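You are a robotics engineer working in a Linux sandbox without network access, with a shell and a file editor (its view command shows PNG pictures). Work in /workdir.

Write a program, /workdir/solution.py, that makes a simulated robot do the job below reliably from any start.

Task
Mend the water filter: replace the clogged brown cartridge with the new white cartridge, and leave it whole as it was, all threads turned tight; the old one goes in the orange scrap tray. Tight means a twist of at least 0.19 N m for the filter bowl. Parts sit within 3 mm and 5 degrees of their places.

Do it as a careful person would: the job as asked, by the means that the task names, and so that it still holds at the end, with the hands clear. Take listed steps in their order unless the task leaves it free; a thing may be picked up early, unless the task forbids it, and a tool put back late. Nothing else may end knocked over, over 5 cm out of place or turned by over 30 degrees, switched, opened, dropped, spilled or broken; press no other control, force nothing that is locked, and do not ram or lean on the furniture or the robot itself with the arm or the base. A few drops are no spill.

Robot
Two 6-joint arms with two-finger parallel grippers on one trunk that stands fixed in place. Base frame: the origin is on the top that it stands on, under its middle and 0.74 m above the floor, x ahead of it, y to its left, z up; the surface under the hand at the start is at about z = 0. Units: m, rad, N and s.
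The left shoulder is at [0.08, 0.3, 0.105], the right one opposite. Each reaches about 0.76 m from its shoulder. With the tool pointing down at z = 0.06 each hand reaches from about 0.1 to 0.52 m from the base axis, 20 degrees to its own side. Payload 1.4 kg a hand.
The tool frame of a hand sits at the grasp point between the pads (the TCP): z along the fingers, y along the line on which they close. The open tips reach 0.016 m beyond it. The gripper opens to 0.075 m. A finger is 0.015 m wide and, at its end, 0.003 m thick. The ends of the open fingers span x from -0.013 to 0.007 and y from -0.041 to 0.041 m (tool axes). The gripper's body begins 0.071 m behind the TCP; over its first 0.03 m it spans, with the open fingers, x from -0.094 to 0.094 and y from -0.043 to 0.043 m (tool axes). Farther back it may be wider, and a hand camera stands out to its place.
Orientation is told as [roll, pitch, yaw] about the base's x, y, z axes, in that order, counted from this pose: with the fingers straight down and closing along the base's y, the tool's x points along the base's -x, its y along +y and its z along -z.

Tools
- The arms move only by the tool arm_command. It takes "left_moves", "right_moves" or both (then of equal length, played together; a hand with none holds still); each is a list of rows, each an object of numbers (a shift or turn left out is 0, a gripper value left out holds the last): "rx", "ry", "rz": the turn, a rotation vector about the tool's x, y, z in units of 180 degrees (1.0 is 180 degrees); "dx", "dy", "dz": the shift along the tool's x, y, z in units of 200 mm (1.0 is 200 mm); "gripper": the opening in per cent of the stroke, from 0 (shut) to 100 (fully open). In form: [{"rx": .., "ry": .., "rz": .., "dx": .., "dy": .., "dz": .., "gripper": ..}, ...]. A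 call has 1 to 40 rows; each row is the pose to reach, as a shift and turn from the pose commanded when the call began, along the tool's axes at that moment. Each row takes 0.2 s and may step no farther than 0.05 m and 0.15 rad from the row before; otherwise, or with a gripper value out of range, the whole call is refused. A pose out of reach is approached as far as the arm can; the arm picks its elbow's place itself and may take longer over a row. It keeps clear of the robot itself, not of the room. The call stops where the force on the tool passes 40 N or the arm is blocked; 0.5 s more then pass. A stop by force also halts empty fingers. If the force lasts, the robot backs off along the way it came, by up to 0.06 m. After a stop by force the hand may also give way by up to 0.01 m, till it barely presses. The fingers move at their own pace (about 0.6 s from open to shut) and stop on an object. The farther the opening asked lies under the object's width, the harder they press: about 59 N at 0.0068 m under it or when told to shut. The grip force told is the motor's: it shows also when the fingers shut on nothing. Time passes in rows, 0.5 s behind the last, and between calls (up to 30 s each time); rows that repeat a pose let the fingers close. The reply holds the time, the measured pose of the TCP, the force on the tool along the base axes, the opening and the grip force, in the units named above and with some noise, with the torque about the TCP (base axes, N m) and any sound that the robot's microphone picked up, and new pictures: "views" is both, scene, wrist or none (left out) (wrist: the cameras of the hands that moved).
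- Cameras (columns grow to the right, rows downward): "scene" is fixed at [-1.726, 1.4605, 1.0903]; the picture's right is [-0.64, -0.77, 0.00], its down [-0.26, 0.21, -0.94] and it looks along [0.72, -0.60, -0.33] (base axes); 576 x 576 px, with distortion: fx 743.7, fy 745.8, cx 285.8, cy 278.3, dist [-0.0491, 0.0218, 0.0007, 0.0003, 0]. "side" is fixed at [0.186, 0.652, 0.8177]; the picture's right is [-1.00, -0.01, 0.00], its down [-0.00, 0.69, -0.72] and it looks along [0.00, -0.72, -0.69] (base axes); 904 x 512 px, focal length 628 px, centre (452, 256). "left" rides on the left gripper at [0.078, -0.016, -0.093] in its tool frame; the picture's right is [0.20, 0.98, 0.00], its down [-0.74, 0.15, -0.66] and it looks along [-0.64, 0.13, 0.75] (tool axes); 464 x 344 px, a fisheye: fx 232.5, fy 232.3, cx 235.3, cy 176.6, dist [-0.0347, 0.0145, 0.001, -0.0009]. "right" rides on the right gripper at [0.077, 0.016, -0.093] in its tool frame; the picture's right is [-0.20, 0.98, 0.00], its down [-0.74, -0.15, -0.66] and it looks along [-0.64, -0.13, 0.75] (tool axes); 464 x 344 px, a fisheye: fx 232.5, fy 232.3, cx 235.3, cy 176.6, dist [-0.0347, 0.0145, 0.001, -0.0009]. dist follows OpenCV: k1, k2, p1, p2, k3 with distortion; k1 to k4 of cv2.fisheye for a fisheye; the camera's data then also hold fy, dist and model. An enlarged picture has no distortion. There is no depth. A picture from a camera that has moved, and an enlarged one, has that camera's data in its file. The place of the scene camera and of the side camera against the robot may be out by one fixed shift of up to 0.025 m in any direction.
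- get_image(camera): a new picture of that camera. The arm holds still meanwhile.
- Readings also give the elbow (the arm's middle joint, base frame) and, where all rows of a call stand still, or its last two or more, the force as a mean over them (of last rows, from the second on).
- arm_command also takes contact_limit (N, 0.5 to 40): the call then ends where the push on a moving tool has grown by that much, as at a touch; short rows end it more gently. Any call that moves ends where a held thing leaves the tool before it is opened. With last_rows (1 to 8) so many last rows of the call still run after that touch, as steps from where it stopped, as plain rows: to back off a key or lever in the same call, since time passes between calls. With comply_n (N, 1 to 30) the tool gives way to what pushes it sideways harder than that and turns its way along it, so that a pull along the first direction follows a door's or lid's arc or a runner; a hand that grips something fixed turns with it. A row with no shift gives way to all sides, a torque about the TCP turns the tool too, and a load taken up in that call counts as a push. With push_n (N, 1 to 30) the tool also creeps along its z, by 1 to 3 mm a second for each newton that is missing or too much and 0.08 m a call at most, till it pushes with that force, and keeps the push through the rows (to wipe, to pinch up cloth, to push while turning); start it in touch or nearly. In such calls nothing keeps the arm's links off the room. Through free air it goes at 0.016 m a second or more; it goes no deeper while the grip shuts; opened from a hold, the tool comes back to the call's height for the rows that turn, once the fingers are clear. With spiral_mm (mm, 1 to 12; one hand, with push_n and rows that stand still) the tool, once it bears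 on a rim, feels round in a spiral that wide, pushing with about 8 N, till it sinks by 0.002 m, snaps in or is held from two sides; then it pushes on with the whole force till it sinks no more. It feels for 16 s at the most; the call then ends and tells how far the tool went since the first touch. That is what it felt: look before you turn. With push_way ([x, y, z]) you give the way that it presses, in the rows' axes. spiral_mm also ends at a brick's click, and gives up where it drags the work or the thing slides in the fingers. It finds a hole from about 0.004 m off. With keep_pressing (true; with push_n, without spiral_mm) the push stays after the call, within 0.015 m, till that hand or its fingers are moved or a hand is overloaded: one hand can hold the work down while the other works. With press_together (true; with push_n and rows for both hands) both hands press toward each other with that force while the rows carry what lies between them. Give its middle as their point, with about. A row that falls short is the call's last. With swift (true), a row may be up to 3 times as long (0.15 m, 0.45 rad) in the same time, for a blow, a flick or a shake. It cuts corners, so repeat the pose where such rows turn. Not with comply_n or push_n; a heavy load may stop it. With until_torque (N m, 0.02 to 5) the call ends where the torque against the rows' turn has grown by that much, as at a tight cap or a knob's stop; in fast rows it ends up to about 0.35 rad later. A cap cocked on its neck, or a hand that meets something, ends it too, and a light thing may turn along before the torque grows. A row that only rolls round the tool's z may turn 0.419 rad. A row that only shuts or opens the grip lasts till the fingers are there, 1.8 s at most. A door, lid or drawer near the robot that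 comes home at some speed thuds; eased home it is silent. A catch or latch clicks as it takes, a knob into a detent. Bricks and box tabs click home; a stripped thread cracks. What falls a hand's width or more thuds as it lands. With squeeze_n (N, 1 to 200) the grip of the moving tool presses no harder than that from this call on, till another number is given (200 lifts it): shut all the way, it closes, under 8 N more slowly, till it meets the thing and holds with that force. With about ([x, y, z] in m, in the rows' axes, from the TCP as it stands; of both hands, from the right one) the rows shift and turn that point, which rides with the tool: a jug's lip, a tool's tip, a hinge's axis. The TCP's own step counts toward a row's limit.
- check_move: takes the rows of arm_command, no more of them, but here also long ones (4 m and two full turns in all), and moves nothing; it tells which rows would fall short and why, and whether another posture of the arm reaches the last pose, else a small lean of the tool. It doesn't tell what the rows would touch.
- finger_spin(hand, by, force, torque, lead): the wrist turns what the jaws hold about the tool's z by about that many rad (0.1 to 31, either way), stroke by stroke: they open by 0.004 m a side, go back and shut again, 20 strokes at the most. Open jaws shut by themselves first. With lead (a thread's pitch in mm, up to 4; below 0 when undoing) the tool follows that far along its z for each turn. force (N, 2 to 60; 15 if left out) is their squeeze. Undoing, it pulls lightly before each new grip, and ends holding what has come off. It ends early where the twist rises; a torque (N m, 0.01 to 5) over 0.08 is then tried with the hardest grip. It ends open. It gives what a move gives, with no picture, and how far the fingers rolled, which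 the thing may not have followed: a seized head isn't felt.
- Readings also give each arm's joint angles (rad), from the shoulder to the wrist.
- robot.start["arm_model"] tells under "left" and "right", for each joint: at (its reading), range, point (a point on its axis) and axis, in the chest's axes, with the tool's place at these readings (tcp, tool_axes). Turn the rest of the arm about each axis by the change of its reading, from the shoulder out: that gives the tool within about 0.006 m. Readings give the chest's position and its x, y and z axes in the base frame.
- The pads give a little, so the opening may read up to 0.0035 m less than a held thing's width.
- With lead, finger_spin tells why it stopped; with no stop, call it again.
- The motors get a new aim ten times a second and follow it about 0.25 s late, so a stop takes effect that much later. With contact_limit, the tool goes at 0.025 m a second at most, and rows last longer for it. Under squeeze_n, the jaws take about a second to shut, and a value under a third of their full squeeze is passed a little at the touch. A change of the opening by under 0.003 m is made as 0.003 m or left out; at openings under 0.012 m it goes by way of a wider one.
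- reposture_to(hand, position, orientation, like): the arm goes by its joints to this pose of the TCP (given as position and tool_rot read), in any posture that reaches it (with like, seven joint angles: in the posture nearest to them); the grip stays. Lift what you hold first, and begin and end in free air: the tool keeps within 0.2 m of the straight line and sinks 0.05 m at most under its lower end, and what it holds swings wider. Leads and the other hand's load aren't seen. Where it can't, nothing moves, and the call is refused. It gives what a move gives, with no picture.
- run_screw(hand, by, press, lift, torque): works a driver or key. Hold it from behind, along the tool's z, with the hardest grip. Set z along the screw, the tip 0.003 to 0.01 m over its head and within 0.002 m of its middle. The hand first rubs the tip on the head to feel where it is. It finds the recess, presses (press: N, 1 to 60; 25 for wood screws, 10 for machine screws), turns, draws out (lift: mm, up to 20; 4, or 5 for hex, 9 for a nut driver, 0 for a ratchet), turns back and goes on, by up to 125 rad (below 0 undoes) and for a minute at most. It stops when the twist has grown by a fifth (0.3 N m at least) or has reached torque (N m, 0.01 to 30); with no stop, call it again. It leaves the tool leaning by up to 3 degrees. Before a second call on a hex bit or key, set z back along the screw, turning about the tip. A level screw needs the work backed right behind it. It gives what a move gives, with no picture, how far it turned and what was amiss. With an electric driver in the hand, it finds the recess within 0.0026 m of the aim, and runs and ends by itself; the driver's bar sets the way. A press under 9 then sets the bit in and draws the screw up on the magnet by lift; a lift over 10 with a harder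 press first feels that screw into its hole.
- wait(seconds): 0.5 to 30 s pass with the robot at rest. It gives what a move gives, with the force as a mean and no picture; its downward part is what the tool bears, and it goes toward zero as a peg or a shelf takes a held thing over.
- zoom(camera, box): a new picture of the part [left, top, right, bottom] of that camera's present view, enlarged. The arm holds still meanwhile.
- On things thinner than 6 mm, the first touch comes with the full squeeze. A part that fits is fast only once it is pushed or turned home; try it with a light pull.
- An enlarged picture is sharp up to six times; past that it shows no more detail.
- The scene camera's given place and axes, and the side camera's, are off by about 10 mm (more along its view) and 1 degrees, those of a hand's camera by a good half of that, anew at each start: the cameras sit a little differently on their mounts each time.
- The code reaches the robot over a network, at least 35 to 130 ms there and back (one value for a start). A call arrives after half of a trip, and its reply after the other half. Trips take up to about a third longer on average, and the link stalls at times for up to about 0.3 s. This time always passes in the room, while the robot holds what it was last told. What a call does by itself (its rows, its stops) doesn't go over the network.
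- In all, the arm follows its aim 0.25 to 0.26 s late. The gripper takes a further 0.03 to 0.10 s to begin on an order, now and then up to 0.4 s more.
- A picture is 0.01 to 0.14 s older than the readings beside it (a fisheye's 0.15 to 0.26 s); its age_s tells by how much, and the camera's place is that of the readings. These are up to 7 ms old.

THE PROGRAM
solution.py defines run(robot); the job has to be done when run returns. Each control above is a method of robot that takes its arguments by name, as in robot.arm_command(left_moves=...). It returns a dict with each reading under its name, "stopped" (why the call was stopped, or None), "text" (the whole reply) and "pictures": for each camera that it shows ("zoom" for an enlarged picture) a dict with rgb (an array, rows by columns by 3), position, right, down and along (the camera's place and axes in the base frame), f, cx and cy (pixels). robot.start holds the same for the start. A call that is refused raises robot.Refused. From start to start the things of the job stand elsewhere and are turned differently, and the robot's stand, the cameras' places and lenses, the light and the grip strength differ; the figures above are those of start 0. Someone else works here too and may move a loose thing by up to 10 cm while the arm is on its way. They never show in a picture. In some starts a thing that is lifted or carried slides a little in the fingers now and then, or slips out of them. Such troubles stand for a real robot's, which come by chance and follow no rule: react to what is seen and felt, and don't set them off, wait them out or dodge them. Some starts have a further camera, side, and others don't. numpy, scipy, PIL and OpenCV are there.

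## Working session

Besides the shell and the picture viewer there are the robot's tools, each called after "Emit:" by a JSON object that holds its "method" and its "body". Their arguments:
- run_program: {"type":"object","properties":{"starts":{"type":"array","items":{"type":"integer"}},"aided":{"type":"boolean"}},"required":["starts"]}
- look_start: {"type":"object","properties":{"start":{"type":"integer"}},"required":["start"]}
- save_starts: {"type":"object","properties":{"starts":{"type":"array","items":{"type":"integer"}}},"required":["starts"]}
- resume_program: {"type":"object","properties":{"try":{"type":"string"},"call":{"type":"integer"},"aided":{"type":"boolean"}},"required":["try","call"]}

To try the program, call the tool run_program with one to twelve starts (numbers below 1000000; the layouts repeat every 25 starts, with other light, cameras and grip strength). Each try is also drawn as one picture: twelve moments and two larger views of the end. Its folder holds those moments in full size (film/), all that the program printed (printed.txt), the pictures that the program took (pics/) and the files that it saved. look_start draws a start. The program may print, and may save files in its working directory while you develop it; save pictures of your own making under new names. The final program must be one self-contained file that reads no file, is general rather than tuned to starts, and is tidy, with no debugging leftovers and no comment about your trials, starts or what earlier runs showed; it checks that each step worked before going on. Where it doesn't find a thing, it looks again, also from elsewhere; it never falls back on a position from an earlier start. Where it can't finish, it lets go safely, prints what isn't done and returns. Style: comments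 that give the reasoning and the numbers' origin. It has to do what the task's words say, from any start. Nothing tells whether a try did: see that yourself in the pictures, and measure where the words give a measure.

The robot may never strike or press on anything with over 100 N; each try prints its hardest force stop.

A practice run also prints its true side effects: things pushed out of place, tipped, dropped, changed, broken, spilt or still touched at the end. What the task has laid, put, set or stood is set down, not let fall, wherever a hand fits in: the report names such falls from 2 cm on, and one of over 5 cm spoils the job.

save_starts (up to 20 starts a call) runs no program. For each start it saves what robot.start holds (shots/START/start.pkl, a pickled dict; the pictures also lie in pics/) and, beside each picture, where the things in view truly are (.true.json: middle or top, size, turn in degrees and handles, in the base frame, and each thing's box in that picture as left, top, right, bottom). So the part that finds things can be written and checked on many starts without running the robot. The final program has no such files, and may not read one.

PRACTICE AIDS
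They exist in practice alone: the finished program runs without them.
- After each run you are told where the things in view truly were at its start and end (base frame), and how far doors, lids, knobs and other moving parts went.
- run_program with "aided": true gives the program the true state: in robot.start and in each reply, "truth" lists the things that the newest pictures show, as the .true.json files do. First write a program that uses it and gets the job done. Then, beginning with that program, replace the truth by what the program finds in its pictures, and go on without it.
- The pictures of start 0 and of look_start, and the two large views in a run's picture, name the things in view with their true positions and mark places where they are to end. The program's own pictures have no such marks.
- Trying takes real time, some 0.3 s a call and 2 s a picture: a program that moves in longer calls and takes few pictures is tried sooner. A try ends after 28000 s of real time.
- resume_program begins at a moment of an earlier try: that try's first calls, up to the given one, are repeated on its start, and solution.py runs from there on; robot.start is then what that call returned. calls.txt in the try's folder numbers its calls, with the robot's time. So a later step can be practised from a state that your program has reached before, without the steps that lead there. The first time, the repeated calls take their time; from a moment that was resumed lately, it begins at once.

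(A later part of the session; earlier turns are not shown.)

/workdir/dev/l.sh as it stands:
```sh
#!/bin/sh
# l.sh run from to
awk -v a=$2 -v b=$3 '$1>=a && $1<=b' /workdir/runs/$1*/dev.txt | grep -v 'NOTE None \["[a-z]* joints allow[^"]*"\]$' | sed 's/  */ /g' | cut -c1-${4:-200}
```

View /workdir/runs/050_start238/film.png

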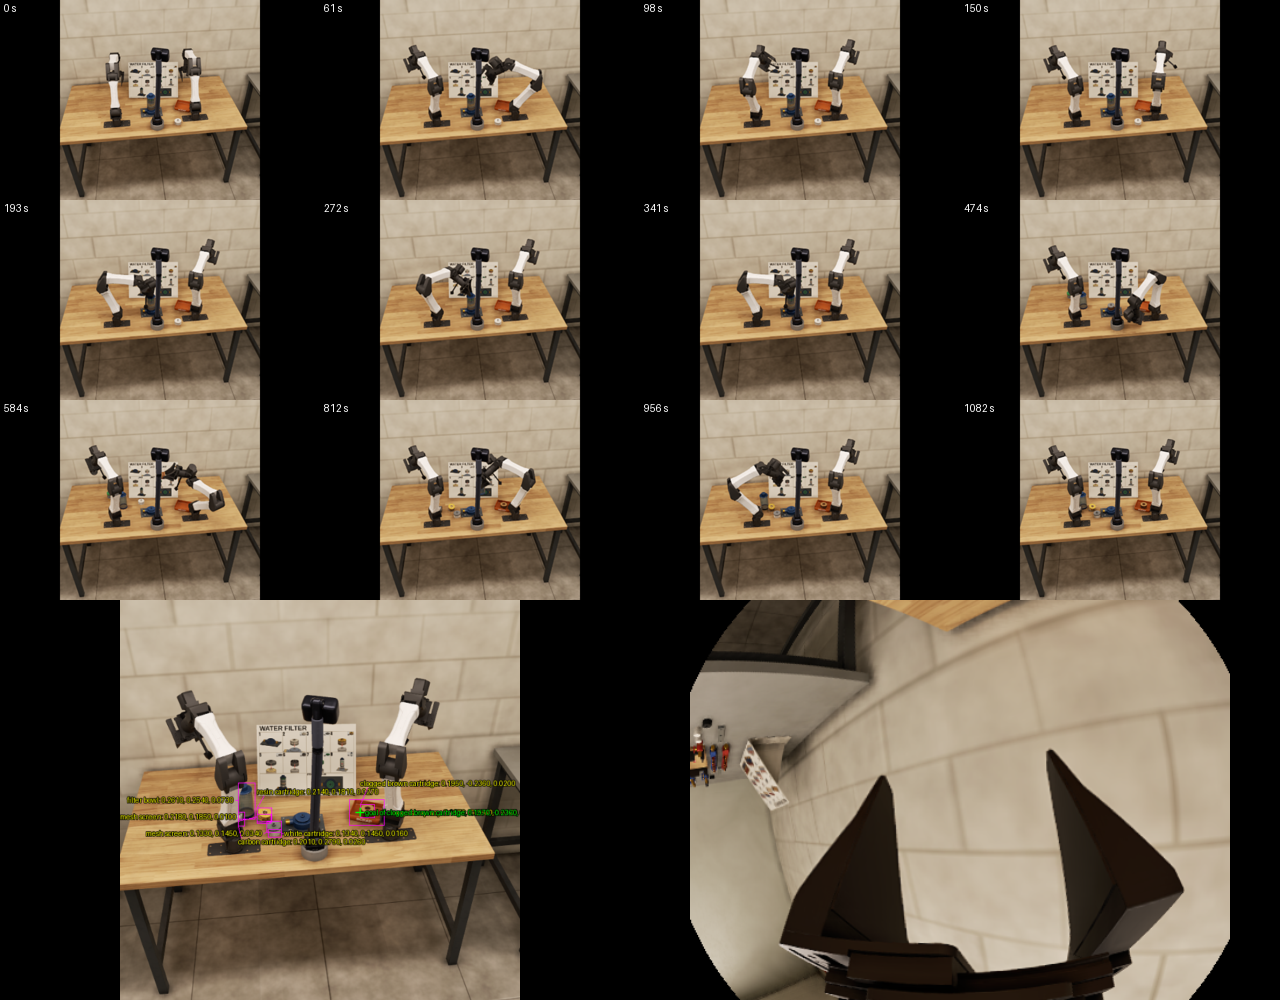

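```bash
cd /workdir && sh dev/l.sh 050_start238 518 634 330 | sed 's/tray([^)]*)//; s/bowl([^)]*)//; s/brow([^)]*)//; s/ Y-*[0-9]*\/[0-9]*//' | cut -c1-230
```

```text
 518 650.4 LOOK l  resi(380 359 16 t0)  mesh(380 359 34 t0) carb(380 359 51 t0) whit(297 105 58 t0) top (380 359 69 t0)  mesh(298 105 76 t0)
 518 650.4 > parting white cartridge whi+low 
 518 650.4 fit 0.35 L0.38 at [297.3 96.1 3.5] moved [4.2 -0.6 2.3] lean [1.5 2.6] <- fit
 518 650.4 fit 0.81 L0.30 at [293.6 100.1 44.4] moved [-0.7 0.5 0.4] lean [1.6 2.5] <- fit
 518 650.4 fit 0.80 L0.21 at [295.4 100.6 68.5] moved [0.4 -0.1 -0.4] lean [1.4 2.7] <- fit
 518 650.4 fit 0.46 L0.19 at [299.1 92.0 6.0] moved [6.1 -4.7 4.8] lean [3.2 5.3] <- fit
 518 650.4 < parting whi+low
 518 650.4 > recover
 518 650.4 STEP ['bas', 'bow', 'res+upp+car+str'] ['whi+low', None]
 518 650.4 > stack left filter -1.2219
 520 653.2 . l n9 p [161.6 32.3 130.5] aim-p [-2.1 -0.1 -0.8] [0.3 0.4 -0.5] F [0.4 1.6 1.1] T [0.0 -60.0 30.0] gap 53.4
 521 653.2 LOOK l  resi(380 359 16 t0)  mesh(380 359 34 t0) carb(380 359 51 t0) top (380 359 69 t0)  whit(169 37 102 t0) mesh(169 36 119 t0)
 521 653.2 fit 0.89 L0.30 at [159.5 31.8 88.3] moved [-0.4 0.9 0.4] lean [2.3 1.3] <- fit
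 521 653.2 fit 0.87 L0.30 at [159.5 32.0 88.5] moved [-0.5 1.1 0.6] lean [2.4 1.1] <- fit
 521 653.2 fit 0.67 L0.72 at [153.1 21.9 4.2] moved [-4.8 -8.9 4.2] lean [1.3 1.8] <- fit_widely
 521 653.2 fit 0.65 L0.72 at [153.0 21.9 4.3] moved [-23.0 -8.9 4.3] lean [1.5 1.8] <- fit_widely
 521 653.2 fit 0.68 L0.72 at [153.1 21.9 4.2] moved [-4.8 -26.9 4.2] lean [1.2 1.9] <- fit_widely
 521 653.2 fit 0.68 L0.72 at [153.0 22.0 4.4] moved [-4.9 -8.8 -13.6] lean [1.4 1.8] <- fit_widely
 521 653.2 fit 0.68 L0.72 at [153.1 21.9 4.2] moved [13.2 -8.9 4.2] lean [1.2 1.8] <- fit_widely
 521 653.2 fit 0.64 L0.72 at [153.0 21.9 4.3] moved [-4.9 9.1 4.3] lean [1.4 1.8] <- fit_widely
 521 653.2 fit 0.45 L0.81 at [146.9 19.2 -26.3] moved [-11.0 -11.6 -8.3] lean [0.3 3.0] <- fit_widely
 521 653.2 > centre left filter 0.0870 0.0030
 522 655.2 . l n2 p [155.6 26.9 132.2] aim-p [1.3 -3.5 1.0] [-0.3 -0.9 0.4] F [ 1.1 -2. 0.7] T [20.0 30.0 -60.0] gap 53.4
 523 655.2 LOOK l  resi(380 359 16 t0)  mesh(380 359 34 t0) carb(380 359 51 t0) top (380 359 69 t0)  whit(163 32 103 t1) mesh(163 31 120 t1)
 523 655.2 fit 0.84 L0.30 at [154.3 26.4 89.7] moved [-0.0 0.2 0.2] lean [1.8 1.3] <- fit
 523 655.2 fit 0.81 L0.30 at [154.2 26.5 89.8] moved [-0.1 0.3 0.3] lean [1.8 1.3] <- fit
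 523 655.2 fit 0.69 L0.72 at [154.4 21.3 4.0] moved [1.4 -0.7 -0.5] lean [1.3 1.9] <- follow
 524 656.4 . l n2 p [157.5 23.0 134.8] aim-p [1.4 -0.2 -0.6] [-0.1 -0.8 0.4] F [-1.3 2.2 -1.7] T [40.0 70.0 -30.0] gap 53.4
 525 656.4 LOOK l  resi(380 359 16 t0)  mesh(380 359 34 t0) carb(380 359 51 t0) top (380 359 69 t0)  whit(165 27 106 t1) mesh(164 27 123 t1)
 525 656.4 fit 0.79 L0.30 at [156.6 21.5 92.9] moved [-0.1 -0.0 0.1] lean [1.2 2.3] <- fit
 525 656.4 fit 0.85 L0.30 at [156.6 21.5 92.9] moved [-0.1 -0.0 0.1] lean [1.3 2.4] <- fit
 525 656.4 fit 0.69 L0.75 at [154.4 21.3 4.4] moved [0.1 -0.0 0.4] lean [1.2 1.8] <- follow
 525 656.4 > centre left filter 0.0630 0.0020
 526 658.0 . l n4 p [157.3 23.2 107.7] aim-p [0.8 -0.0 0.1] [0.1 -0.6 0.1] F [-0.7 0.3 1. ] T [30.0 40.0 -60.0] gap 53.4
 527 658.0 LOOK l  resi(380 359 16 t0)  mesh(380 359 34 t0) carb(380 359 51 t0) top (380 359 69 t0)  whit(165 28 78 t1) mesh(165 27 96 t1)
 527 658.0 fit 0.87 L0.30 at [156.3 22.7 65.0] moved [-0.0 0.2 -0.0] lean [1.1 1.5] <- fit
 527 658.0 fit 0.86 L0.30 at [156.3 22.8 65.0] moved [-0.0 0.3 0.0] lean [1.1 1.6] <- fit
 527 658.0 fit 0.69 L0.69 at [154.5 22.7 2.7] moved [0.1 1.5 -1.7] lean [1.2 1.9] <- follow
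 528 659.3 . l n2 p [157.4 24.9 106.1] aim-p [-0.2 -0.4 1.8] [-0.5 0.0 -0.6] F [ 1.2 -3.2 0.5] T [20.0 0.0 90.0] gap 53.4
 529 659.3 LOOK l  resi(380 359 16 t0)  mesh(380 359 34 t0) carb(380 359 51 t0) top (380 359 69 t0)  whit(164 29 77 t2) mesh(164 28 94 t2)
 529 659.3 fit 0.87 L0.30 at [156.7 23.7 64.3] moved [0.0 0.1 0.0] lean [1.0 2.0] <- fit
 529 659.3 fit 0.87 L0.30 at [156.7 23.7 64.3] moved [0.0 0.1 0.1] lean [1.0 2.0] <- fit
 529 659.3 fit 0.68 L0.68 at [155.6 22.4 3.9] moved [1.1 -0.3 1.3] lean [1.3 2.1] <- follow
 529 659.3 > centre left filter 0.0540 0.0010
 530 660.5 . l n2 p [158.1 24.5 100.2] aim-p [-0.1 -0.5 0.4] [-0.5 0.2 -0.7] F [ 1.3 -2.5 1.6] T [40.0 -30.0 0.0] gap 53.4
 531 660.5 LOOK l  resi(380 359 16 t0)  mesh(380 359 34 t0) carb(380 359 51 t0) top (380 359 69 t0) whit(165 29 71 t2)  mesh(165 28 89 t2)
 531 660.5 fit 0.87 L0.30 at [157.3 23.1 58.4] moved [0.0 0.0 0.0] lean [1.0 2.4] <- fit
 531 660.5 fit 0.88 L0.30 at [157.3 23.1 58.4] moved [0.0 0.0 0.0] lean [1.0 2.3] <- fit
 531 660.5 fit 0.66 L0.67 at [155.6 21.9 3.8] moved [0.0 -0.5 -0.1] lean [1.2 2.2] <- follow
 532 661.6 . l n2 p [157.6 25.2 99.5] aim-p [-0.4 0.1 0.1] [-0.2 0.2 -0.7] F [ 1. -3.2 0.9] T [0.0 0.0 30.0] gap 53.4
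 533 661.6 LOOK l  resi(380 359 16 t0)  mesh(380 359 34 t0) carb(380 359 51 t0) top (380 359 69 t0) whit(164 29 70 t1)  mesh(164 29 88 t1)
 533 661.6 fit 0.86 L0.30 at [156.6 24.2 57.7] moved [-0.0 0.1 0.0] lean [1.4 2.2] <- fit
 533 661.6 fit 0.81 L0.30 at [156.5 24.4 57.8] moved [-0.1 0.2 0.1] lean [1.6 1.7] <- fit
 533 661.6 fit 0.60 L0.67 at [153.4 23.7 8.3] moved [-2.2 1.8 4.5] lean [1.7 2.6] <- follow
 534 662.8 . l n2 p [156.9 26.7 102.8] aim-p [-1.6 2.8 2.1] [0.3 0.3 -0.3] F [ 0.3 -1.5 -1.9] T [-10.0 -60.0 50.0] gap 53.4
 535 662.8 LOOK l  resi(380 359 16 t0)  mesh(380 359 34 t0) carb(380 359 51 t0) top (380 359 69 t0) whit(164 31 73 t2)  mesh(164 30 91 t2)
 535 662.8 fit 0.87 L0.30 at [155.8 25.4 60.8] moved [-0.0 -0.0 -0.0] lean [1.6 2.7] <- fit
 535 662.8 fit 0.88 L0.30 at [155.8 25.4 60.8] moved [-0.0 -0.0 -0.0] lean [1.6 2.7] <- fit
 535 662.8 fit 0.67 L0.67 at [153.3 23.8 9.2] moved [-0.1 0.1 0.9] lean [2.2 3.2] <- follow
 536 664.0 . l n2 p [157.1 29.1 104.4] aim-p [-1.7 2.5 0.3] [0.2 0.3 -0.3] F [-0.1 -1. -0.5] T [-50.0 -80.0 40.0] gap 53.4
 537 664.0 LOOK l  resi(380 359 16 t0)  mesh(380 359 34 t0) carb(380 359 51 t0) top (380 359 69 t0)  whit(163 33 75 t2) mesh(163 33 92 t2)
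 537 664.0 fit 0.87 L0.30 at [155.2 27.8 62.4] moved [0.0 0.0 -0.0] lean [2.1 2.7] <- fit
 537 664.0 fit 0.88 L0.30 at [155.2 27.8 62.4] moved [0.0 -0.0 -0.0] lean [2.1 2.9] <- fit
 537 664.0 fit 0.68 L0.67 at [152.8 24.0 9.5] moved [-0.5 0.2 0.2] lean [2.5 3.5] <- follow
 537 664.0 > seat left filter 0.0420 
 538 666.4 . l n8 p [157.6 30.4 93.9] aim-p [-1.3 -3.3 -1.6] [-0.8 0.0 -0.2] F [ 0.6 -1.9 5.7] T [90.0 -10.0 10.0] gap 53.4
 539 666.4 LOOK l  resi(380 359 16 t0)  mesh(380 359 34 t0) carb(380 359 51 t0) whit(164 34 65 t2) top (380 359 69 t0)  mesh(164 34 82 t2)
 539 666.4 fit 0.77 L0.30 at [156.0 28.3 52.2] moved [0.0 -0.1 -0.0] lean [2.6 3.3] <- fit
 539 666.4 fit 0.80 L0.30 at [156.0 28.2 52.2] moved [0.0 -0.2 -0.1] lean [2.7 3.3] <- fit
 539 666.4 fit 0.67 L0.66 at [154.0 23.6 9.5] moved [1.2 -0.3 0.0] lean [2.5 3.9] <- follow
 539 666.4 OFFSET [-1.7 0.2 1.0]
 539 666.4 > withdraw left
 540 667.3 . l n1 p [158.9 31.2 94.2] aim-p [-1.0 -0.8 -0.1] [0.1 -0.2 -0.3] F [ 0.6 -4.4 1.3] T [0.0 -10.0 50.0] gap 53.4
 541 668.3 . l n1 g100 200 p [159.2 31.1 94.2] aim-p [-1.3 -0.7 -0.1] [0.0 -0.1 -0.2] F [-0.9 1.8 -1.5] T [-20.0 -40.0 10.0] gap 74.9
 542 670.1 . l n6 p [158.3 41.8 135.8] aim-p [-0.2 0.7 -0.1] [0.7 -0.0 -0.3] F [ 0.5 0.5 -1.8] T [-50.0 0.0 40.0] gap 74.9
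 543 670.1 LOOK l  resi(380 359 16 t0)  mesh(380 359 34 t0) carb(380 359 51 t0) whit(167 41 63 t14) top (380 359 69 t0)  mesh(169 45 80 t14)
 543 670.1 fit 0.44 L1.11 at [154.1 22.8 5.5] moved [-3.8 -5.6 5.5] lean [2.3 2.0] <- fit_widely
 543 670.1 fit 0.43 L1.06 at [152.3 38.9 11.9] moved [-23.6 10.5 11.9] lean [5.6 0.7] <- fit_widely
 543 670.1 fit 0.39 L1.03 at [152.0 55.2 9.4] moved [-5.9 8.8 9.4] lean [2.5 0.2] <- fit_widely
 543 670.1 fit 0.44 L1.11 at [152.6 23.7 8.5] moved [-5.3 -4.7 -9.5] lean [1.7 0.6] <- fit_widely
 543 670.1 fit 0.46 L1.11 at [152.6 23.5 8.7] moved [12.6 -4.9 8.7] lean [0.7 0.5] <- fit_widely
 543 670.1 fit 0.41 L1.11 at [154.8 22.6 5.4] moved [-3.1 12.2 5.4] lean [1.3 1.8] <- fit_widely
 543 670.1 fit 0.37 L1.19 at [168.1 18.3 -24.8] moved [10.2 -10.1 -6.8] lean [-0.5 3.4] <- fit_widely
 543 670.1 > recover
 543 670.1 STEP ['bas+whi+low', 'bow', 'res+upp+car+str'] [None, None]
 543 670.1 > take resin cartridge res+upp+car+str left h0.016/t30 0.0345
 544 671.7 . l n1 g100 200 p [158.4 42.0 135.9] aim-p [-0.3 0.5 -0.2] [0.6 -0.1 -0.1] F [-0.6 0.8 -0.9] T [-50.0 10.0 40.0] gap 74.9
 546 676.9 . l n22 p [321.2 360.5 118.9] aim-p [2.6 -0.1 0.0] [-0.2 -0.5 0.5] F [ 0.6 -0.7 1.9] T [30.0 80.0 0.0] gap 74.9
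 547 676.9 LOOK l  resi(380 359 16 t0)  mesh(380 359 34 t0) carb(380 359 51 t0) whit(167 41 63 t14) top (380 359 69 t0)  mesh(169 45 80 t14)
 547 676.9 fit 0.80 L0.63 at [385.4 357.7 3.5] moved [4.0 -4.6 3.5] lean [-0.8 1.3] <- fit_widely
 547 676.9 > close_in left resin cartridge 0.1080
 548 679.0 . l n7 p [356.6 355.7 70.6] aim-p [1.8 0.8 0.8] [-0.2 -0.5 0.1] F [-0.5 -0.1 1.5] T [20.0 50.0 10.0] gap 74.9
 549 679.0 LOOK l  resi(380 359 16 t0)  mesh(380 359 34 t0) carb(380 359 51 t0) whit(167 41 63 t14) top (380 359 69 t0)  mesh(169 45 80 t14)
 549 679.0 fit 0.75 L0.58 at [382.9 357.4 3.1] moved [-2.5 -0.3 -0.4] lean [-1.0 1.5] <- follow
 550 680.1 . l n2 p [353.4 357.0 70.7] aim-p [-2.3 0.8 0.2] [0.3 0.5 -0.5] F [ 3.9 0.4 -0.3] T [40.0 -60.0 70.0] gap 74.9
 551 680.1 LOOK l  resi(380 359 16 t0)  mesh(380 359 34 t0) carb(380 359 51 t0) whit(167 41 63 t14) top (380 359 69 t0)  mesh(169 45 80 t14)
 551 680.1 fit 0.79 L0.58 at [382.1 358.9 3.8] moved [-0.9 1.4 0.7] lean [-1.1 1.5] <- follow
 552 681.9 . l n5 p [367.0 356.8 45.9] aim-p [1.5 3.7 -0.6] [0.6 -0.3 0.5] F [0.7 0.8 2.4] T [0.0 40.0 -20.0] gap 74.9
 553 681.9 LOOK l  resi(380 359 16 t0)  mesh(380 359 34 t0) carb(380 359 51 t0) whit(167 41 63 t14) top (380 359 69 t0)  mesh(169 45 80 t14)
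 553 681.9 fit 0.80 L0.55 at [381.7 359.0 3.2] moved [-0.4 0.2 -0.6] lean [-1.3 1.4] <- follow
 554 683.0 . l n2 p [366.3 359.3 44.7] aim-p [2.1 3.3 1.8] [0.6 -0.3 0.8] F [3.1 0.6 0.5] T [-20.0 60.0 -40.0] gap 74.9
 555 683.0 LOOK l  resi(380 359 16 t0)  mesh(380 359 34 t0) carb(380 359 51 t0) whit(167 41 63 t14) top (380 359 69 t0)  mesh(169 45 80 t14)
 555 683.0 fit 0.77 L0.55 at [380.9 360.6 3.6] moved [-0.8 1.5 0.5] lean [-1.3 1.4] <- follow
 556 684.5 . l n4 p [375.7 359.1 28.9] aim-p [1.7 2.9 -0.9] [0.5 -0.3 0.8] F [-1.6 0.5 1.9] T [-50.0 60.0 -50.0] gap 74.9
 557 684.5 LOOK l  resi(380 359 16 t0)  mesh(380 359 34 t0) carb(380 359 51 t0) whit(167 41 63 t14) top (380 359 69 t0)  mesh(169 45 80 t14)
 557 684.5 fit 0.84 L0.52 at [381.8 359.0 2.5] moved [0.9 -1.6 -1.1] lean [-1.2 1.5] <- follow
 558 685.6 . l n2 p [378.6 359.5 27.5] aim-p [1.9 2.5 0.8] [0.3 -0.4 0.4] F [-3.5 -0.6 -0.7] T [-50.0 60.0 -40.0] gap 74.9
 559 685.6 LOOK l  resi(380 359 16 t0)  mesh(380 359 34 t0) carb(380 359 51 t0) whit(167 41 63 t14) top (380 359 69 t0)  mesh(169 45 80 t14)
 559 685.6 fit 0.84 L0.51 at [381.3 359.6 3.0] moved [-0.5 0.6 0.4] lean [-1.1 1.5] <- follow
 560 686.8 . l n2 p [378.5 359.7 29.1] aim-p [-2.3 0.4 0.1] [-0.0 0.6 -0.4] F [ 3.6 -0.2 0.4] T [40.0 -30.0 100.0] gap 74.9
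 561 686.8 LOOK l  resi(380 359 16 t0)  mesh(380 359 34 t0) carb(380 359 51 t0) whit(167 41 63 t14) top (380 359 69 t0)  mesh(169 45 80 t14)
 561 686.8 fit 0.86 L0.50 at [380.4 360.2 3.3] moved [-0.9 0.6 0.3] lean [-1.0 1.7] <- follow
 562 687.9 . l n2 p [377.2 360.5 28.1] aim-p [-2.3 -0.3 -0.0] [-0.1 0.7 -0.4] F [ 2.3 -0.7 -0.2] T [50.0 -70.0 40.0] gap 74.9
 563 687.9 LOOK l  resi(380 359 16 t0)  mesh(380 359 34 t0) carb(380 359 51 t0) whit(167 41 63 t14) top (380 359 69 t0)  mesh(169 45 80 t14)
 563 687.9 fit 0.85 L0.51 at [380.0 360.4 2.7] moved [-0.3 0.2 -0.7] lean [-0.9 1.7] <- follow
 564 689.6 . l n1 g0 30 p [376.5 358.9 28.6] aim-p [-1.6 1.3 -0.5] [0.1 0.3 -0.0] F [-0.8 0. 0. ] T [40.0 -60.0 30.0] gap 53.4
 565 689.6 LOOK l  resi(380 358 16 t0)  mesh(380 358 34 t0) carb(380 359 51 t0) whit(167 41 63 t14) top (380 359 69 t0)  mesh(169 45 80 t14)
 565 689.6 fit 0.88 L0.32 at [380.5 358.3 2.9] moved [0.5 -2.1 0.2] lean [-1.1 1.8] <- follow
 566 692.9 . l n13 p [375.2 360.5 72.1] aim-p [-0.9 -0.5 2.5] [0.2 -0.4 -0.4] F [ 0.7 -0.4 -3.9] T [30.0 -40.0 50.0] gap 53.0
 567 692.9 LOOK l   resi(376 359 37 t1) mesh(376 359 54 t1) whit(167 41 63 t14) carb(376 359 72 t1)  mesh(169 45 80 t14) top (377 359 90 t1)
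 567 692.9 > parting resin cartridge res+upp+car+str 
 567 692.9 fit 0.44 L0.52 at [379.8 358.6 -0.5] moved [-0.7 0.2 -3.4] lean [-1.3 1.8] <- fit
 567 692.9 fit 0.33 L0.32 at [380.5 359.4 46.1] moved [1.5 -0.5 -0.5] lean [-0.9 2.2] <- fit
 567 692.9 < parting None
 567 692.9 > lower left 0.0434
 568 693.8 . l n1 p [374.4 360.1 71.1] aim-p [-0.1 -0.1 1.0] [0.2 -0.6 -0.4] F [2.4 0.2 0.5] T [-20.0 20.0 10.0] gap 53.0
 569 694.5 . l n1 p [371.3 359.6 67.6] aim-p [3.0 0.4 2.0] [0.4 -1.2 -0.4] F [ 3.2 0.8 -0.7] T [10.0 70.0 20.0] gap 53.0
 570 695.3 . l n1 p [371.1 359.3 65.7] aim-p [3.2 0.7 1.4] [0.4 -1.1 -0.4] F [2.3 0.7 0.9] T [30.0 60.0 0.0] gap 53.0
 571 696.1 . l n1 p [371.0 359.2 64.0] aim-p [3.3 0.8 0.6] [0.4 -1.1 -0.3] F [ 1.2 -0.6 1.2] T [0.0 70.0 30.0] gap 53.0
 572 696.8 . l n1 p [371.1 359.7 62.4] aim-p [3.2 0.3 -0.3] [0.4 -1.1 -0.4] F [-0.2 -0.8 0.4] T [-10.0 70.0 60.0] gap 53.0
 573 697.6 . l n1 p [370.5 359.5 60.3] aim-p [3.8 0.5 -0.7] [0.4 -1.1 -0.4] F [0.5 0.2 1.2] T [10.0 90.0 40.0] gap 53.0
 574 698.4 . l n1 p [370.5 360.5 57.1] aim-p [3.8 -0.5 0.0] [0.4 -1.1 -0.4] F [ 0.5 -1.2 0.9] T [20.0 50.0 80.0] gap 53.0
 575 699.1 . l n1 p [370.3 360.0 54.0] aim-p [4.0 -0.0 0.6] [0.4 -1.2 -0.4] F [ 0.6 -0.2 0.6] T [-30.0 90.0 60.0] gap 53.0
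 576 699.9 . l n1 p [370.8 359.7 52.2] aim-p [3.5 0.3 -0.1] [0.3 -1.1 -0.3] F [ 0.3 -0.1 1. ] T [-40.0 80.0 20.0] gap 53.0
 577 700.7 . l n1 p [372.6 359.9 50.9] aim-p [1.7 0.1 -1.3] [0.2 -0.6 -0.3] F [-0.4 -0.1 3.4] T [10.0 50.0 50.0] gap 53.0
 578 701.4 . l n1 p [374.5 360.8 50.1] aim-p [-0.2 -0.8 -3.0] [0.1 -0.1 -0.3] F [-1.1 0.4 9.3] T [150.0 70.0 60.0] gap 53.0
 578 701.4 < lower 0.0223
 578 701.4 ! TROUBLE the resin cartridge didn't come up
 578 701.4 > recover
 578 701.4 > withdraw left
 579 702.2 . l n1 p [374.8 361.3 50.6] aim-p [-0.3 -0.5 -0.5] [-0.0 0.2 -0.1] F [-1.8 -1.6 1. ] T [140.0 -20.0 60.0] gap 53.0
 580 703.4 . l n1 g100 200 p [374.5 361.6 50.8] aim-p [0.0 -0.8 -0.7] [0.1 0.2 -0.2] F [ 1. -0.3 0.9] T [50.0 -20.0 10.0] gap 74.9
 581 706.1 . l n11 p [321.1 363.4 120.5] aim-p [-2.3 -2.2 1.4] [0.1 0.0 -0.7] F [ 0.8 -0.3 -1.8] T [30.0 -70.0 50.0] gap 74.9
 581 706.1 STEP ['bas+whi+low', 'bow', 'res+upp+car+str'] [None, None]
 581 706.1 > take resin cartridge res+upp+car+str left h0.016/t30 -0.7547
 582 707.0 . l n1 g100 200 p [320.9 363.3 120.5] aim-p [-2.1 -2.1 1.4] [0.1 0.0 -0.6] F [-0.1 -0.4 -1.2] T [50.0 10.0 90.0] gap 74.9
 584 709.2 . l n8 p [341.3 401.4 117.2] aim-p [0.0 -0.5 1.7] [-0.3 -0.2 -0.8] F [-2.5 -1.9 -1.6] T [60.0 10.0 0.0] gap 74.9
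 585 709.2 LOOK l  resi(376 360 16 t0)  mesh(376 360 34 t0) carb(376 360 51 t0) whit(167 41 63 t14) top (376 360 69 t0)  mesh(169 45 80 t14)
 585 709.2 fit 0.78 L0.63 at [382.2 359.9 3.2] moved [-1.2 -1.5 3.2] lean [-1.5 1.1] <- fit_widely
 585 709.2 > close_in left resin cartridge 0.1080
 586 711.3 . l n7 p [359.6 380.4 72.1] aim-p [1.4 -1.2 -2.3] [-0.4 -0.2 0.3] F [0. 0.9 2.1] T [40.0 40.0 0.0] gap 74.9
 587 711.3 LOOK l  resi(376 360 16 t0)  mesh(376 360 34 t0) carb(376 360 51 t0) whit(167 41 63 t14) top (376 360 69 t0)  mesh(169 45 80 t14)
 587 711.3 fit 0.76 L0.58 at [380.4 360.0 3.7] moved [-1.8 0.0 0.5] lean [-1.6 1.1] <- follow
 588 712.8 . l n4 p [369.9 370.7 46.5] aim-p [0.5 0.4 -2.5] [0.7 0.1 0.5] F [-0.7 0.5 0.9] T [-50.0 20.0 -70.0] gap 74.9
 589 712.8 LOOK l  resi(376 360 16 t0)  mesh(376 360 34 t0) carb(376 360 51 t0) whit(167 41 63 t14) top (376 360 69 t0)  mesh(169 45 80 t14)
 589 712.8 fit 0.81 L0.55 at [378.6 360.9 3.0] moved [-1.7 1.0 -0.7] lean [-1.6 1.3] <- follow
 590 713.9 . l n2 p [367.6 372.0 43.9] aim-p [0.8 2.3 1.3] [0.4 -0.3 0.7] F [3.3 1.7 0.2] T [-60.0 10.0 -30.0] gap 74.9
 591 713.9 LOOK l  resi(376 360 16 t0)  mesh(376 360 34 t0) carb(376 360 51 t0) whit(167 41 63 t14) top (376 360 69 t0)  mesh(169 45 80 t14)
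 591 713.9 fit 0.78 L0.55 at [378.3 361.8 3.8] moved [-0.3 0.9 0.7] lean [-1.7 1.2] <- follow
 592 715.4 . l n4 p [374.5 364.5 28.6] aim-p [0.9 1.0 -1.0] [0.3 -0.0 0.3] F [0.3 0.8 1.1] T [-70.0 60.0 0.0] gap 74.9
 593 715.4 LOOK l  resi(376 360 16 t0)  mesh(376 360 34 t0) carb(376 360 51 t0) whit(167 41 63 t14) top (376 360 69 t0)  mesh(169 45 80 t14)
 593 715.4 fit 0.81 L0.52 at [377.2 360.7 2.8] moved [-1.1 -1.1 -1.0] lean [-1.4 1.4] <- follow
 594 717.3 . l n1 g0 30 p [375.0 365.0 28.2] aim-p [0.4 0.5 -0.6] [0.3 -0.0 0.2] F [-4.9 -1.5 2.2] T [70.0 -30.0 10.0] gap 53.4
 595 717.3 LOOK l  resi(377 361 16 t0)  mesh(377 361 34 t0) carb(376 360 51 t0) whit(167 41 63 t14) top (377 360 69 t0)  mesh(169 45 80 t14)
 595 717.3 fit 0.88 L0.32 at [377.5 362.2 2.7] moved [0.3 1.5 -0.1] lean [-1.5 1.4] <- follow
 596 720.6 . l n13 p [372.0 365.5 71.7] aim-p [0.4 0.9 2.6] [0.3 -0.4 -0.4] F [ 0.3 0.2 -3.5] T [30.0 -20.0 10.0] gap 53.4
 597 720.6 LOOK l   resi(373 360 59 t1) whit(167 41 63 t14)  mesh(373 360 76 t1) mesh(169 45 80 t14) carb(373 360 94 t1) top (374 360 112 t1)
 597 720.6 > parting resin cartridge res+upp+car+str 
 597 720.6 fit 0.26 L0.52 at [379.7 364.0 1.3] moved [2.2 1.8 -1.4] lean [-2.1 1.3] <- fit
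 597 720.6 fit 0.85 L0.32 at [374.3 363.1 46.5] moved [-0.1 -0.1 -0.0] lean [-1.1 1.6] <- fit
 597 720.6 < parting res+upp+car+str
 597 720.6 > recover
 597 720.6 STEP ['bas+whi+low', 'bow'] ['res+upp+car+str', None]
 597 720.6 > stack left filter -1.2385
 599 726.9 . l n24 p [150.2 31.1 144.5] aim-p [3.3 -2.4 3.1] [-1.1 -0.6 0.6] F [ 0.1 0.3 -1.7] T [60.0 40.0 -30.0] gap 53.4
 600 726.9 LOOK l   whit(167 41 63 t14)  mesh(169 45 80 t14) resi(158 32 130 t3) mesh(157 32 147 t3) carb(156 31 165 t3) top (156 31 183 t3)
 600 726.9 fit 0.86 L0.32 at [151.0 27.6 119.1] moved [-0.2 -0.2 0.1] lean [-0.1 1.2] <- fit
 600 726.9 fit 0.85 L0.32 at [151.1 27.5 119.2] moved [-0.1 -0.3 0.3] lean [-0.3 1.5] <- fit
 600 726.9 fit 0.48 L0.89 at [152.1 26.3 9.9] moved [-2.7 1.1 9.9] lean [4.0 1.7] <- fit_widely
 600 726.9 fit 0.49 L0.93 at [154.1 19.5 4.3] moved [-18.8 -5.6 4.3] lean [2.1 2.7] <- fit_widely
 600 726.9 fit 0.49 L0.89 at [152.1 26.5 10.1] moved [-2.8 -16.7 10.1] lean [4.1 1.7] <- fit_widely
 600 726.9 fit 0.47 L0.89 at [152.0 26.6 10.3] moved [-2.9 1.5 -7.7] lean [4.0 1.6] <- fit_widely
 600 726.9 fit 0.48 L0.93 at [154.7 19.4 4.3] moved [17.8 -5.7 4.3] lean [1.2 2.7] <- fit_widely
 600 726.9 fit 0.45 L0.89 at [152.3 24.7 8.9] moved [-2.5 17.6 8.9] lean [3.5 1.6] <- fit_widely
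 600 726.9 fit 0.36 L0.99 at [169.5 10.6 -22.3] moved [14.6 -14.5 -4.3] lean [-2.8 0.8] <- fit_widely
 600 726.9 > centre left filter 0.1220 0.0030
 601 728.8 . l n3 p [162.7 34.9 155.1] aim-p [-1.6 -0.0 1.5] [0.3 0.6 -0.7] F [-2.9 2.6 -3.9] T [-40.0 -70.0 10.0] gap 53.4
 602 728.8 LOOK l   whit(167 41 63 t14)  mesh(169 45 80 t14) resi(169 36 141 t2) mesh(169 36 158 t2) carb(169 35 176 t2) top (170 35 194 t2)
 602 728.8 fit 0.85 L0.32 at [161.7 31.8 130.0] moved [-0.0 -0.1 0.1] lean [3.9 1.8] <- fit
 602 728.8 fit 0.85 L0.32 at [161.7 31.8 130.0] moved [-0.1 -0.1 0.1] lean [3.9 1.9] <- fit
 602 728.8 fit 0.44 L0.90 at [152.5 28.5 10.2] moved [0.4 2.0 0.1] lean [4.7 2.9] <- follow
 602 728.8 > centre left filter 0.0980 0.0020
 603 730.4 . l n4 p [161.8 37.9 134.2] aim-p [-0.2 -2.2 -0.3] [-0.8 -0.1 -0.4] F [ 1.3 -2.6 0.9] T [50.0 0.0 40.0] gap 53.4
 604 730.4 LOOK l   whit(167 41 63 t14)  mesh(169 45 80 t14) resi(168 39 119 t3) mesh(169 38 137 t3) carb(169 38 154 t3) top (170 38 172 t3)
 604 730.4 fit 0.83 L0.32 at [160.4 34.0 109.1] moved [0.0 0.2 -0.0] lean [4.8 2.7] <- fit
 604 730.4 fit 0.83 L0.32 at [160.4 34.0 109.1] moved [0.0 0.3 -0.0] lean [4.8 2.7] <- fit
 604 730.4 fit 0.43 L0.87 at [154.2 26.4 11.3] moved [1.7 -2.1 1.1] lean [4.8 2.0] <- follow
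 605 731.6 . l n2 p [164.1 32.0 133.9] aim-p [-0.2 1.9 -0.1] [0.5 0.0 0.4] F [-0.2 2.4 -2.3] T [-40.0 -10.0 -40.0] gap 53.4
 606 731.6 LOOK l   whit(167 41 63 t14)  mesh(169 45 80 t14) resi(171 33 119 t3) mesh(171 33 137 t3) carb(172 33 154 t3) top (173 32 172 t3)
 606 731.6 fit 0.83 L0.32 at [162.8 28.4 108.7] moved [-0.0 -0.0 0.0] lean [4.6 2.0] <- fit
 606 731.6 fit 0.84 L0.32 at [162.8 28.4 108.7] moved [-0.0 -0.0 0.0] lean [4.6 2.1] <- fit
 606 731.6 fit 0.44 L0.86 at [153.6 27.3 10.8] moved [-0.6 0.9 -0.5] lean [4.7 1.4] <- follow
 606 731.6 > centre left filter 0.0890 0.0010
 607 733.0 . l n3 p [161.9 33.2 124.4] aim-p [1.2 -1.9 -0.5] [-0.5 -0.3 0.5] F [ 1.4 0. -0.1] T [50.0 40.0 -70.0] gap 53.4
 608 733.0 LOOK l   whit(167 41 63 t14)  mesh(169 45 80 t14) resi(169 35 110 t4) mesh(170 34 127 t4) carb(170 34 145 t4) top (171 33 163 t4)
 608 733.0 fit 0.86 L0.32 at [160.6 30.2 98.7] moved [0.1 0.1 -0.0] lean [4.7 0.9] <- fit
 608 733.0 fit 0.88 L0.32 at [160.6 30.2 98.7] moved [0.1 0.1 -0.1] lean [4.8 0.8] <- fit
 608 733.0 fit 0.43 L0.87 at [152.8 28.7 10.4] moved [-0.7 1.5 -0.4] lean [5.3 1.2] <- follow
 608 733.0 > seat left filter 0.0770 
 609 735.4 . l n8 p [167.1 22.3 116.9] aim-p [-5.4 8.8 -5.2] [2.3 1.4 -0.4] F [ 0. 1.5 10.2] T [140.0 10.0 40.0] gap 53.4
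 610 735.4 LOOK l   whit(170 36 63 t11)  mesh(172 38 81 t11) resi(174 25 104 t10) mesh(175 22 121 t10) carb(176 20 138 t10) top (178 17 156 t9)
 610 735.4 fit 0.56 L0.31 at [166.2 16.8 93.1] moved [0.0 -1.1 1.5] lean [4.4 3.3] <- fit
 610 735.4 fit 0.87 L0.30 at [164.6 22.0 92.4] moved [-1.5 4.1 0.8] lean [7.3 -4.9] <- fit
 610 735.4 fit 0.44 L0.77 at [152.9 29.7 10.3] moved [0.1 1.0 -0.1] lean [5.5 0.9] <- follow
 610 735.4 OFFSET [9.0 3.8 5.8]
 611 736.6 . l n2 p [165.8 26.8 119.6] aim-p [0.1 -2.6 2.7] [-1.1 -0.3 -0.6] F [-1.7 2.7 -1.9] T [-60.0 -60.0 20.0] gap 53.4
 612 736.6 LOOK l   whit(169 37 63 t12)  mesh(171 39 80 t12) resi(171 30 106 t11) mesh(173 27 123 t11) carb(174 24 140 t11) top (176 21 158 t11)
 612 736.6 fit 0.90 L0.30 at [163.0 27.5 94.9] moved [-0.1 0.1 -0.1] lean [8.2 -6.8] <- fit
 612 736.6 fit 0.89 L0.30 at [162.9 27.6 94.8] moved [-0.1 0.2 -0.1] lean [8.2 -7.1] <- fit
 612 736.6 fit 0.45 L0.82 at [153.6 30.0 11.1] moved [0.7 0.2 0.8] lean [5.7 0.9] <- follow
 612 736.6 > centre left filter 0.0890 0.0006
 613 738.2 . l n4 p [161.8 40.2 120.0] aim-p [1.6 -8.2 5.8] [-2.4 -0.6 -0.0] F [-0.2 -3.6 0. ] T [100.0 -40.0 0.0] gap 53.4
 614 738.2 LOOK l   whit(166 39 63 t13)  mesh(167 42 80 t13) resi(168 42 106 t6) mesh(169 41 123 t6) carb(170 40 141 t6) top (171 38 159 t6)
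 614 738.2 fit 0.90 L0.30 at [159.9 37.6 95.7] moved [-0.0 0.1 -0.0] lean [6.5 -0.7] <- fit
 614 738.2 fit 0.91 L0.30 at [159.9 37.6 95.6] moved [-0.1 0.1 -0.1] lean [6.5 -0.7] <- fit
 614 738.2 fit 0.48 L0.82 at [153.7 31.1 13.3] moved [0.1 1.1 2.2] lean [5.8 1.2] <- follow
 615 739.3 . l n2 p [164.7 38.1 126.8] aim-p [0.6 -5.2 3.0] [-1.2 -0.6 -0.7] F [-1.1 -0.1 -2.3] T [50.0 20.0 40.0] gap 53.4
 616 739.3 LOOK l   whit(166 39 63 t13)  mesh(167 42 80 t13) resi(171 40 112 t4) mesh(172 39 130 t4) carb(173 39 147 t4) top (174 38 165 t4)
 616 739.3 fit 0.86 L0.30 at [163.0 35.4 102.5] moved [0.0 -0.1 0.0] lean [5.5 1.1] <- fit
 616 739.3 fit 0.86 L0.30 at [163.0 35.4 102.5] moved [0.0 -0.1 0.1] lean [5.5 1.1] <- fit
 616 739.3 fit 0.43 L0.77 at [153.8 32.3 14.0] moved [0.1 1.2 0.7] lean [5.7 1.1] <- follow
 617 740.5 . l n2 p [164.8 36.5 126.4] aim-p [-0.6 -3.3 2.2] [-0.8 0.2 -0.5] F [-0.7 2.4 -3.9] T [60.0 50.0 40.0] gap 53.4
 618 740.5 LOOK l   whit(166 39 63 t13)  mesh(167 42 80 t13) resi(172 39 112 t4) mesh(173 38 129 t4) carb(173 37 147 t4) top (175 37 165 t4)
 618 740.5 fit 0.91 L0.30 at [163.2 33.4 102.3] moved [-0.0 -0.0 0.0] lean [5.3 1.1] <- fit
 618 740.5 fit 0.90 L0.30 at [163.2 33.4 102.3] moved [-0.0 -0.0 0.0] lean [5.3 1.2] <- fit
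 618 740.5 fit 0.45 L0.76 at [152.9 32.4 13.9] moved [-0.9 0.1 -0.1] lean [5.9 1.2] <- follow
 619 741.7 . l n2 p [165.9 36.1 128.9] aim-p [-3.2 0.2 -1.0] [0.2 0.8 0.0] F [ 0.8 -2.1 -1.3] T [10.0 -40.0 10.0] gap 53.4
 620 741.7 LOOK l   whit(166 39 63 t13)  mesh(167 42 80 t13) resi(172 37 114 t4) mesh(173 37 131 t4) carb(174 36 149 t4) top (175 36 167 t4)
 620 741.7 fit 0.87 L0.30 at [164.0 32.6 104.6] moved [-0.0 -0.0 0.0] lean [5.5 1.7] <- fit
 620 741.7 fit 0.87 L0.30 at [164.0 32.6 104.6] moved [-0.0 -0.1 0.0] lean [5.6 1.7] <- fit
 620 741.7 fit 0.45 L0.77 at [153.5 32.6 13.9] moved [0.5 0.2 -0.1] lean [5.8 1.3] <- follow
 621 742.9 . l n2 p [165.5 36.3 129.2] aim-p [-4.3 2.1 -2.7] [0.6 1.0 0.1] F [ 1.1 -2.5 0.3] T [-20.0 -60.0 40.0] gap 53.4
 622 742.9 LOOK l   whit(166 39 63 t13)  mesh(167 42 80 t13) resi(172 38 115 t4) mesh(173 37 132 t4) carb(173 37 150 t4) top (175 36 168 t4)
 622 742.9 fit 0.84 L0.30 at [163.9 33.0 105.1] moved [0.0 -0.1 0.0] lean [5.4 1.8] <- fit
 622 742.9 fit 0.83 L0.30 at [163.9 33.0 105.2] moved [0.0 -0.1 0.0] lean [5.4 1.9] <- fit
 622 742.9 fit 0.46 L0.77 at [153.3 33.6 14.0] moved [-0.1 1.0 0.1] lean [5.7 1.3] <- follow
 623 744.1 . l n2 p [163.9 39.0 126.8] aim-p [-3.2 0.6 -0.6] [0.3 0.8 0.1] F [-1.8 1.6 -2.3] T [-20.0 -100.0 0.0] gap 53.4
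 624 744.1 LOOK l   whit(166 39 63 t13)  mesh(167 42 80 t13) resi(170 41 112 t4) mesh(171 40 130 t4) carb(172 39 147 t4) top (173 39 165 t4)
 624 744.1 fit 0.86 L0.30 at [162.0 36.0 102.2] moved [0.0 0.1 -0.0] lean [5.8 1.3] <- fit
 624 744.1 fit 0.86 L0.30 at [161.9 36.0 102.2] moved [-0.0 0.1 -0.0] lean [5.9 1.3] <- fit
 624 744.1 fit 0.43 L0.77 at [153.2 33.0 13.2] moved [-0.1 -0.5 -0.8] lean [5.8 1.2] <- follow
 625 745.2 . l n2 p [162.3 38.4 126.4] aim-p [0.1 -0.3 -0.5] [0.3 0.3 0.3] F [ 0.6 1.5 -1.2] T [-20.0 -10.0 -40.0] gap 53.4
 626 745.2 LOOK l   whit(166 39 63 t13)  mesh(167 42 80 t13) resi(169 40 112 t5) mesh(171 40 130 t5) carb(171 39 147 t5) top (173 39 165 t5)
 626 745.2 fit 0.84 L0.30 at [160.0 35.3 102.2] moved [0.0 -0.0 0.0] lean [6.0 1.5] <- fit
 626 745.2 fit 0.83 L0.30 at [160.1 35.2 102.2] moved [0.1 -0.0 0.0] lean [5.9 1.5] <- fit
 626 745.2 fit 0.45 L0.77 at [152.0 32.8 13.6] moved [-1.2 -0.3 0.4] lean [5.9 1.0] <- follow
 627 746.4 . l n2 p [163.5 37.4 125.4] aim-p [-0.3 1.6 0.0] [0.5 -0.3 -0.1] F [-0.9 1.7 -2.8] T [-70.0 20.0 -50.0] gap 53.4
 628 746.4 LOOK l   whit(166 39 63 t13)  mesh(167 42 80 t13) resi(170 39 111 t5) mesh(172 39 128 t5) carb(173 38 146 t5) top (174 37 164 t5)
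 628 746.4 fit 0.90 L0.30 at [162.0 34.6 100.8] moved [-0.0 0.1 0.0] lean [6.0 1.0] <- fit
 628 746.4 fit 0.91 L0.30 at [162.0 34.6 100.8] moved [-0.0 0.1 -0.0] lean [6.1 0.9] <- fit
 628 746.4 fit 0.47 L0.77 at [153.1 33.1 13.1] moved [1.2 0.3 -0.5] lean [5.7 1.2] <- follow
 628 746.4 > seat left filter 0.0770 
 629 748.8 . l n8 p [164.1 34.9 115.2] aim-p [-0.9 1.5 -2.0] [0.4 -0.1 0.0] F [ 1.3 -2.5 1. ] T [40.0 20.0 20.0] gap 53.4
 630 748.8 LOOK l   whit(168 37 65 t4)  mesh(169 36 83 t4) resi(171 37 101 t4) mesh(172 36 118 t4) carb(172 36 136 t4) top (174 35 154 t4)
 630 748.8 fit 0.89 L0.30 at [162.7 31.5 90.8] moved [-0.0 -0.2 -0.0] lean [5.3 1.8] <- fit
 630 748.8 fit 0.87 L0.30 at [162.7 31.5 90.8] moved [-0.0 -0.2 -0.0] lean [5.3 1.8] <- fit
 630 748.8 fit 0.56 L0.78 at [153.9 29.6 13.4] moved [0.7 -3.5 0.3] lean [6.3 1.4] <- follow
 630 748.8 OFFSET [-0.1 0.2 1.0]
 630 748.8 > withdraw left
 631 749.8 . l n1 p [164.4 34.8 115.3] aim-p [-0.2 0.1 -0.2] [0.1 -0.1 0.0] F [-0.2 0.5 -1.9] T [10.0 30.0 -10.0] gap 53.4
 632 750.8 NOTE None ['heard: thud']
 632 750.8 . l n1 g100 200 p [164.7 35.0 115.6] aim-p [-0.5 -0.1 -0.5] [0.1 -0.1 -0.1] F [-0.9 0.5 -1.4] T [40.0 -10.0 10.0] gap 74.9
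 633 753.7 . l n12 p [150.7 100.0 199.8] aim-p [-3.6 3.6 -1.3] [1.0 0.5 -0.6] F [-0.9 -0.4 -2.7] T [-20.0 0.0 20.0] gap 74.9
 634 753.7 LOOK l mesh(185 173 10 t161)   carb(202 279 26 t88) resi(180 170 27 t161) top (205 296 27 t88) mesh(174 168 43 t161) whit(168 165 59 t161) 
 634 753.7 fit 0.42 L1.49 at [155.0 14.5 4.9] moved [-9.2 -17.1 4.9] lean [1.4 3.8] <- fit_widely
 634 753.7 fit 0.26 L1.54 at [187.7 15.1 2.3] moved [5.5 -16.5 2.3] lean [3.7 3.4] <- fit_widely
 634 753.7 fit 0.33 L1.18 at [135.8 55.1 5.4] moved [-28.4 5.5 5.4] lean [4.2 0.8] <- fit_widely
 634 753.7 fit 0.34 L1.43 at [152.0 24.8 13.9] moved [-12.2 -6.7 -4.1] lean [2.0 1.2] <- fit_widely
 634 753.7 fit 0.37 L1.50 at [155.7 14.2 4.9] moved [9.5 -17.4 4.9] lean [-0.0 3.9] <- fit_widely
 634 753.7 fit 0.42 L1.49 at [155.2 14.9 5.3] moved [-9.0 1.3 5.3] lean [0.8 3.7] <- fit_widely
 634 753.7 fit 0.33 L1.15 at [134.0 49.1 -3.8] moved [-30.2 17.5 14.2] lean [6.4 -1.3] <- fit_widely
 634 753.7 > recover
 634 753.7 STEP ['bas+whi+low+res+upp+car+str', 'bow'] [None, None]
 634 753.7 > take bowl bow right h0.058/t52 0.7499
```

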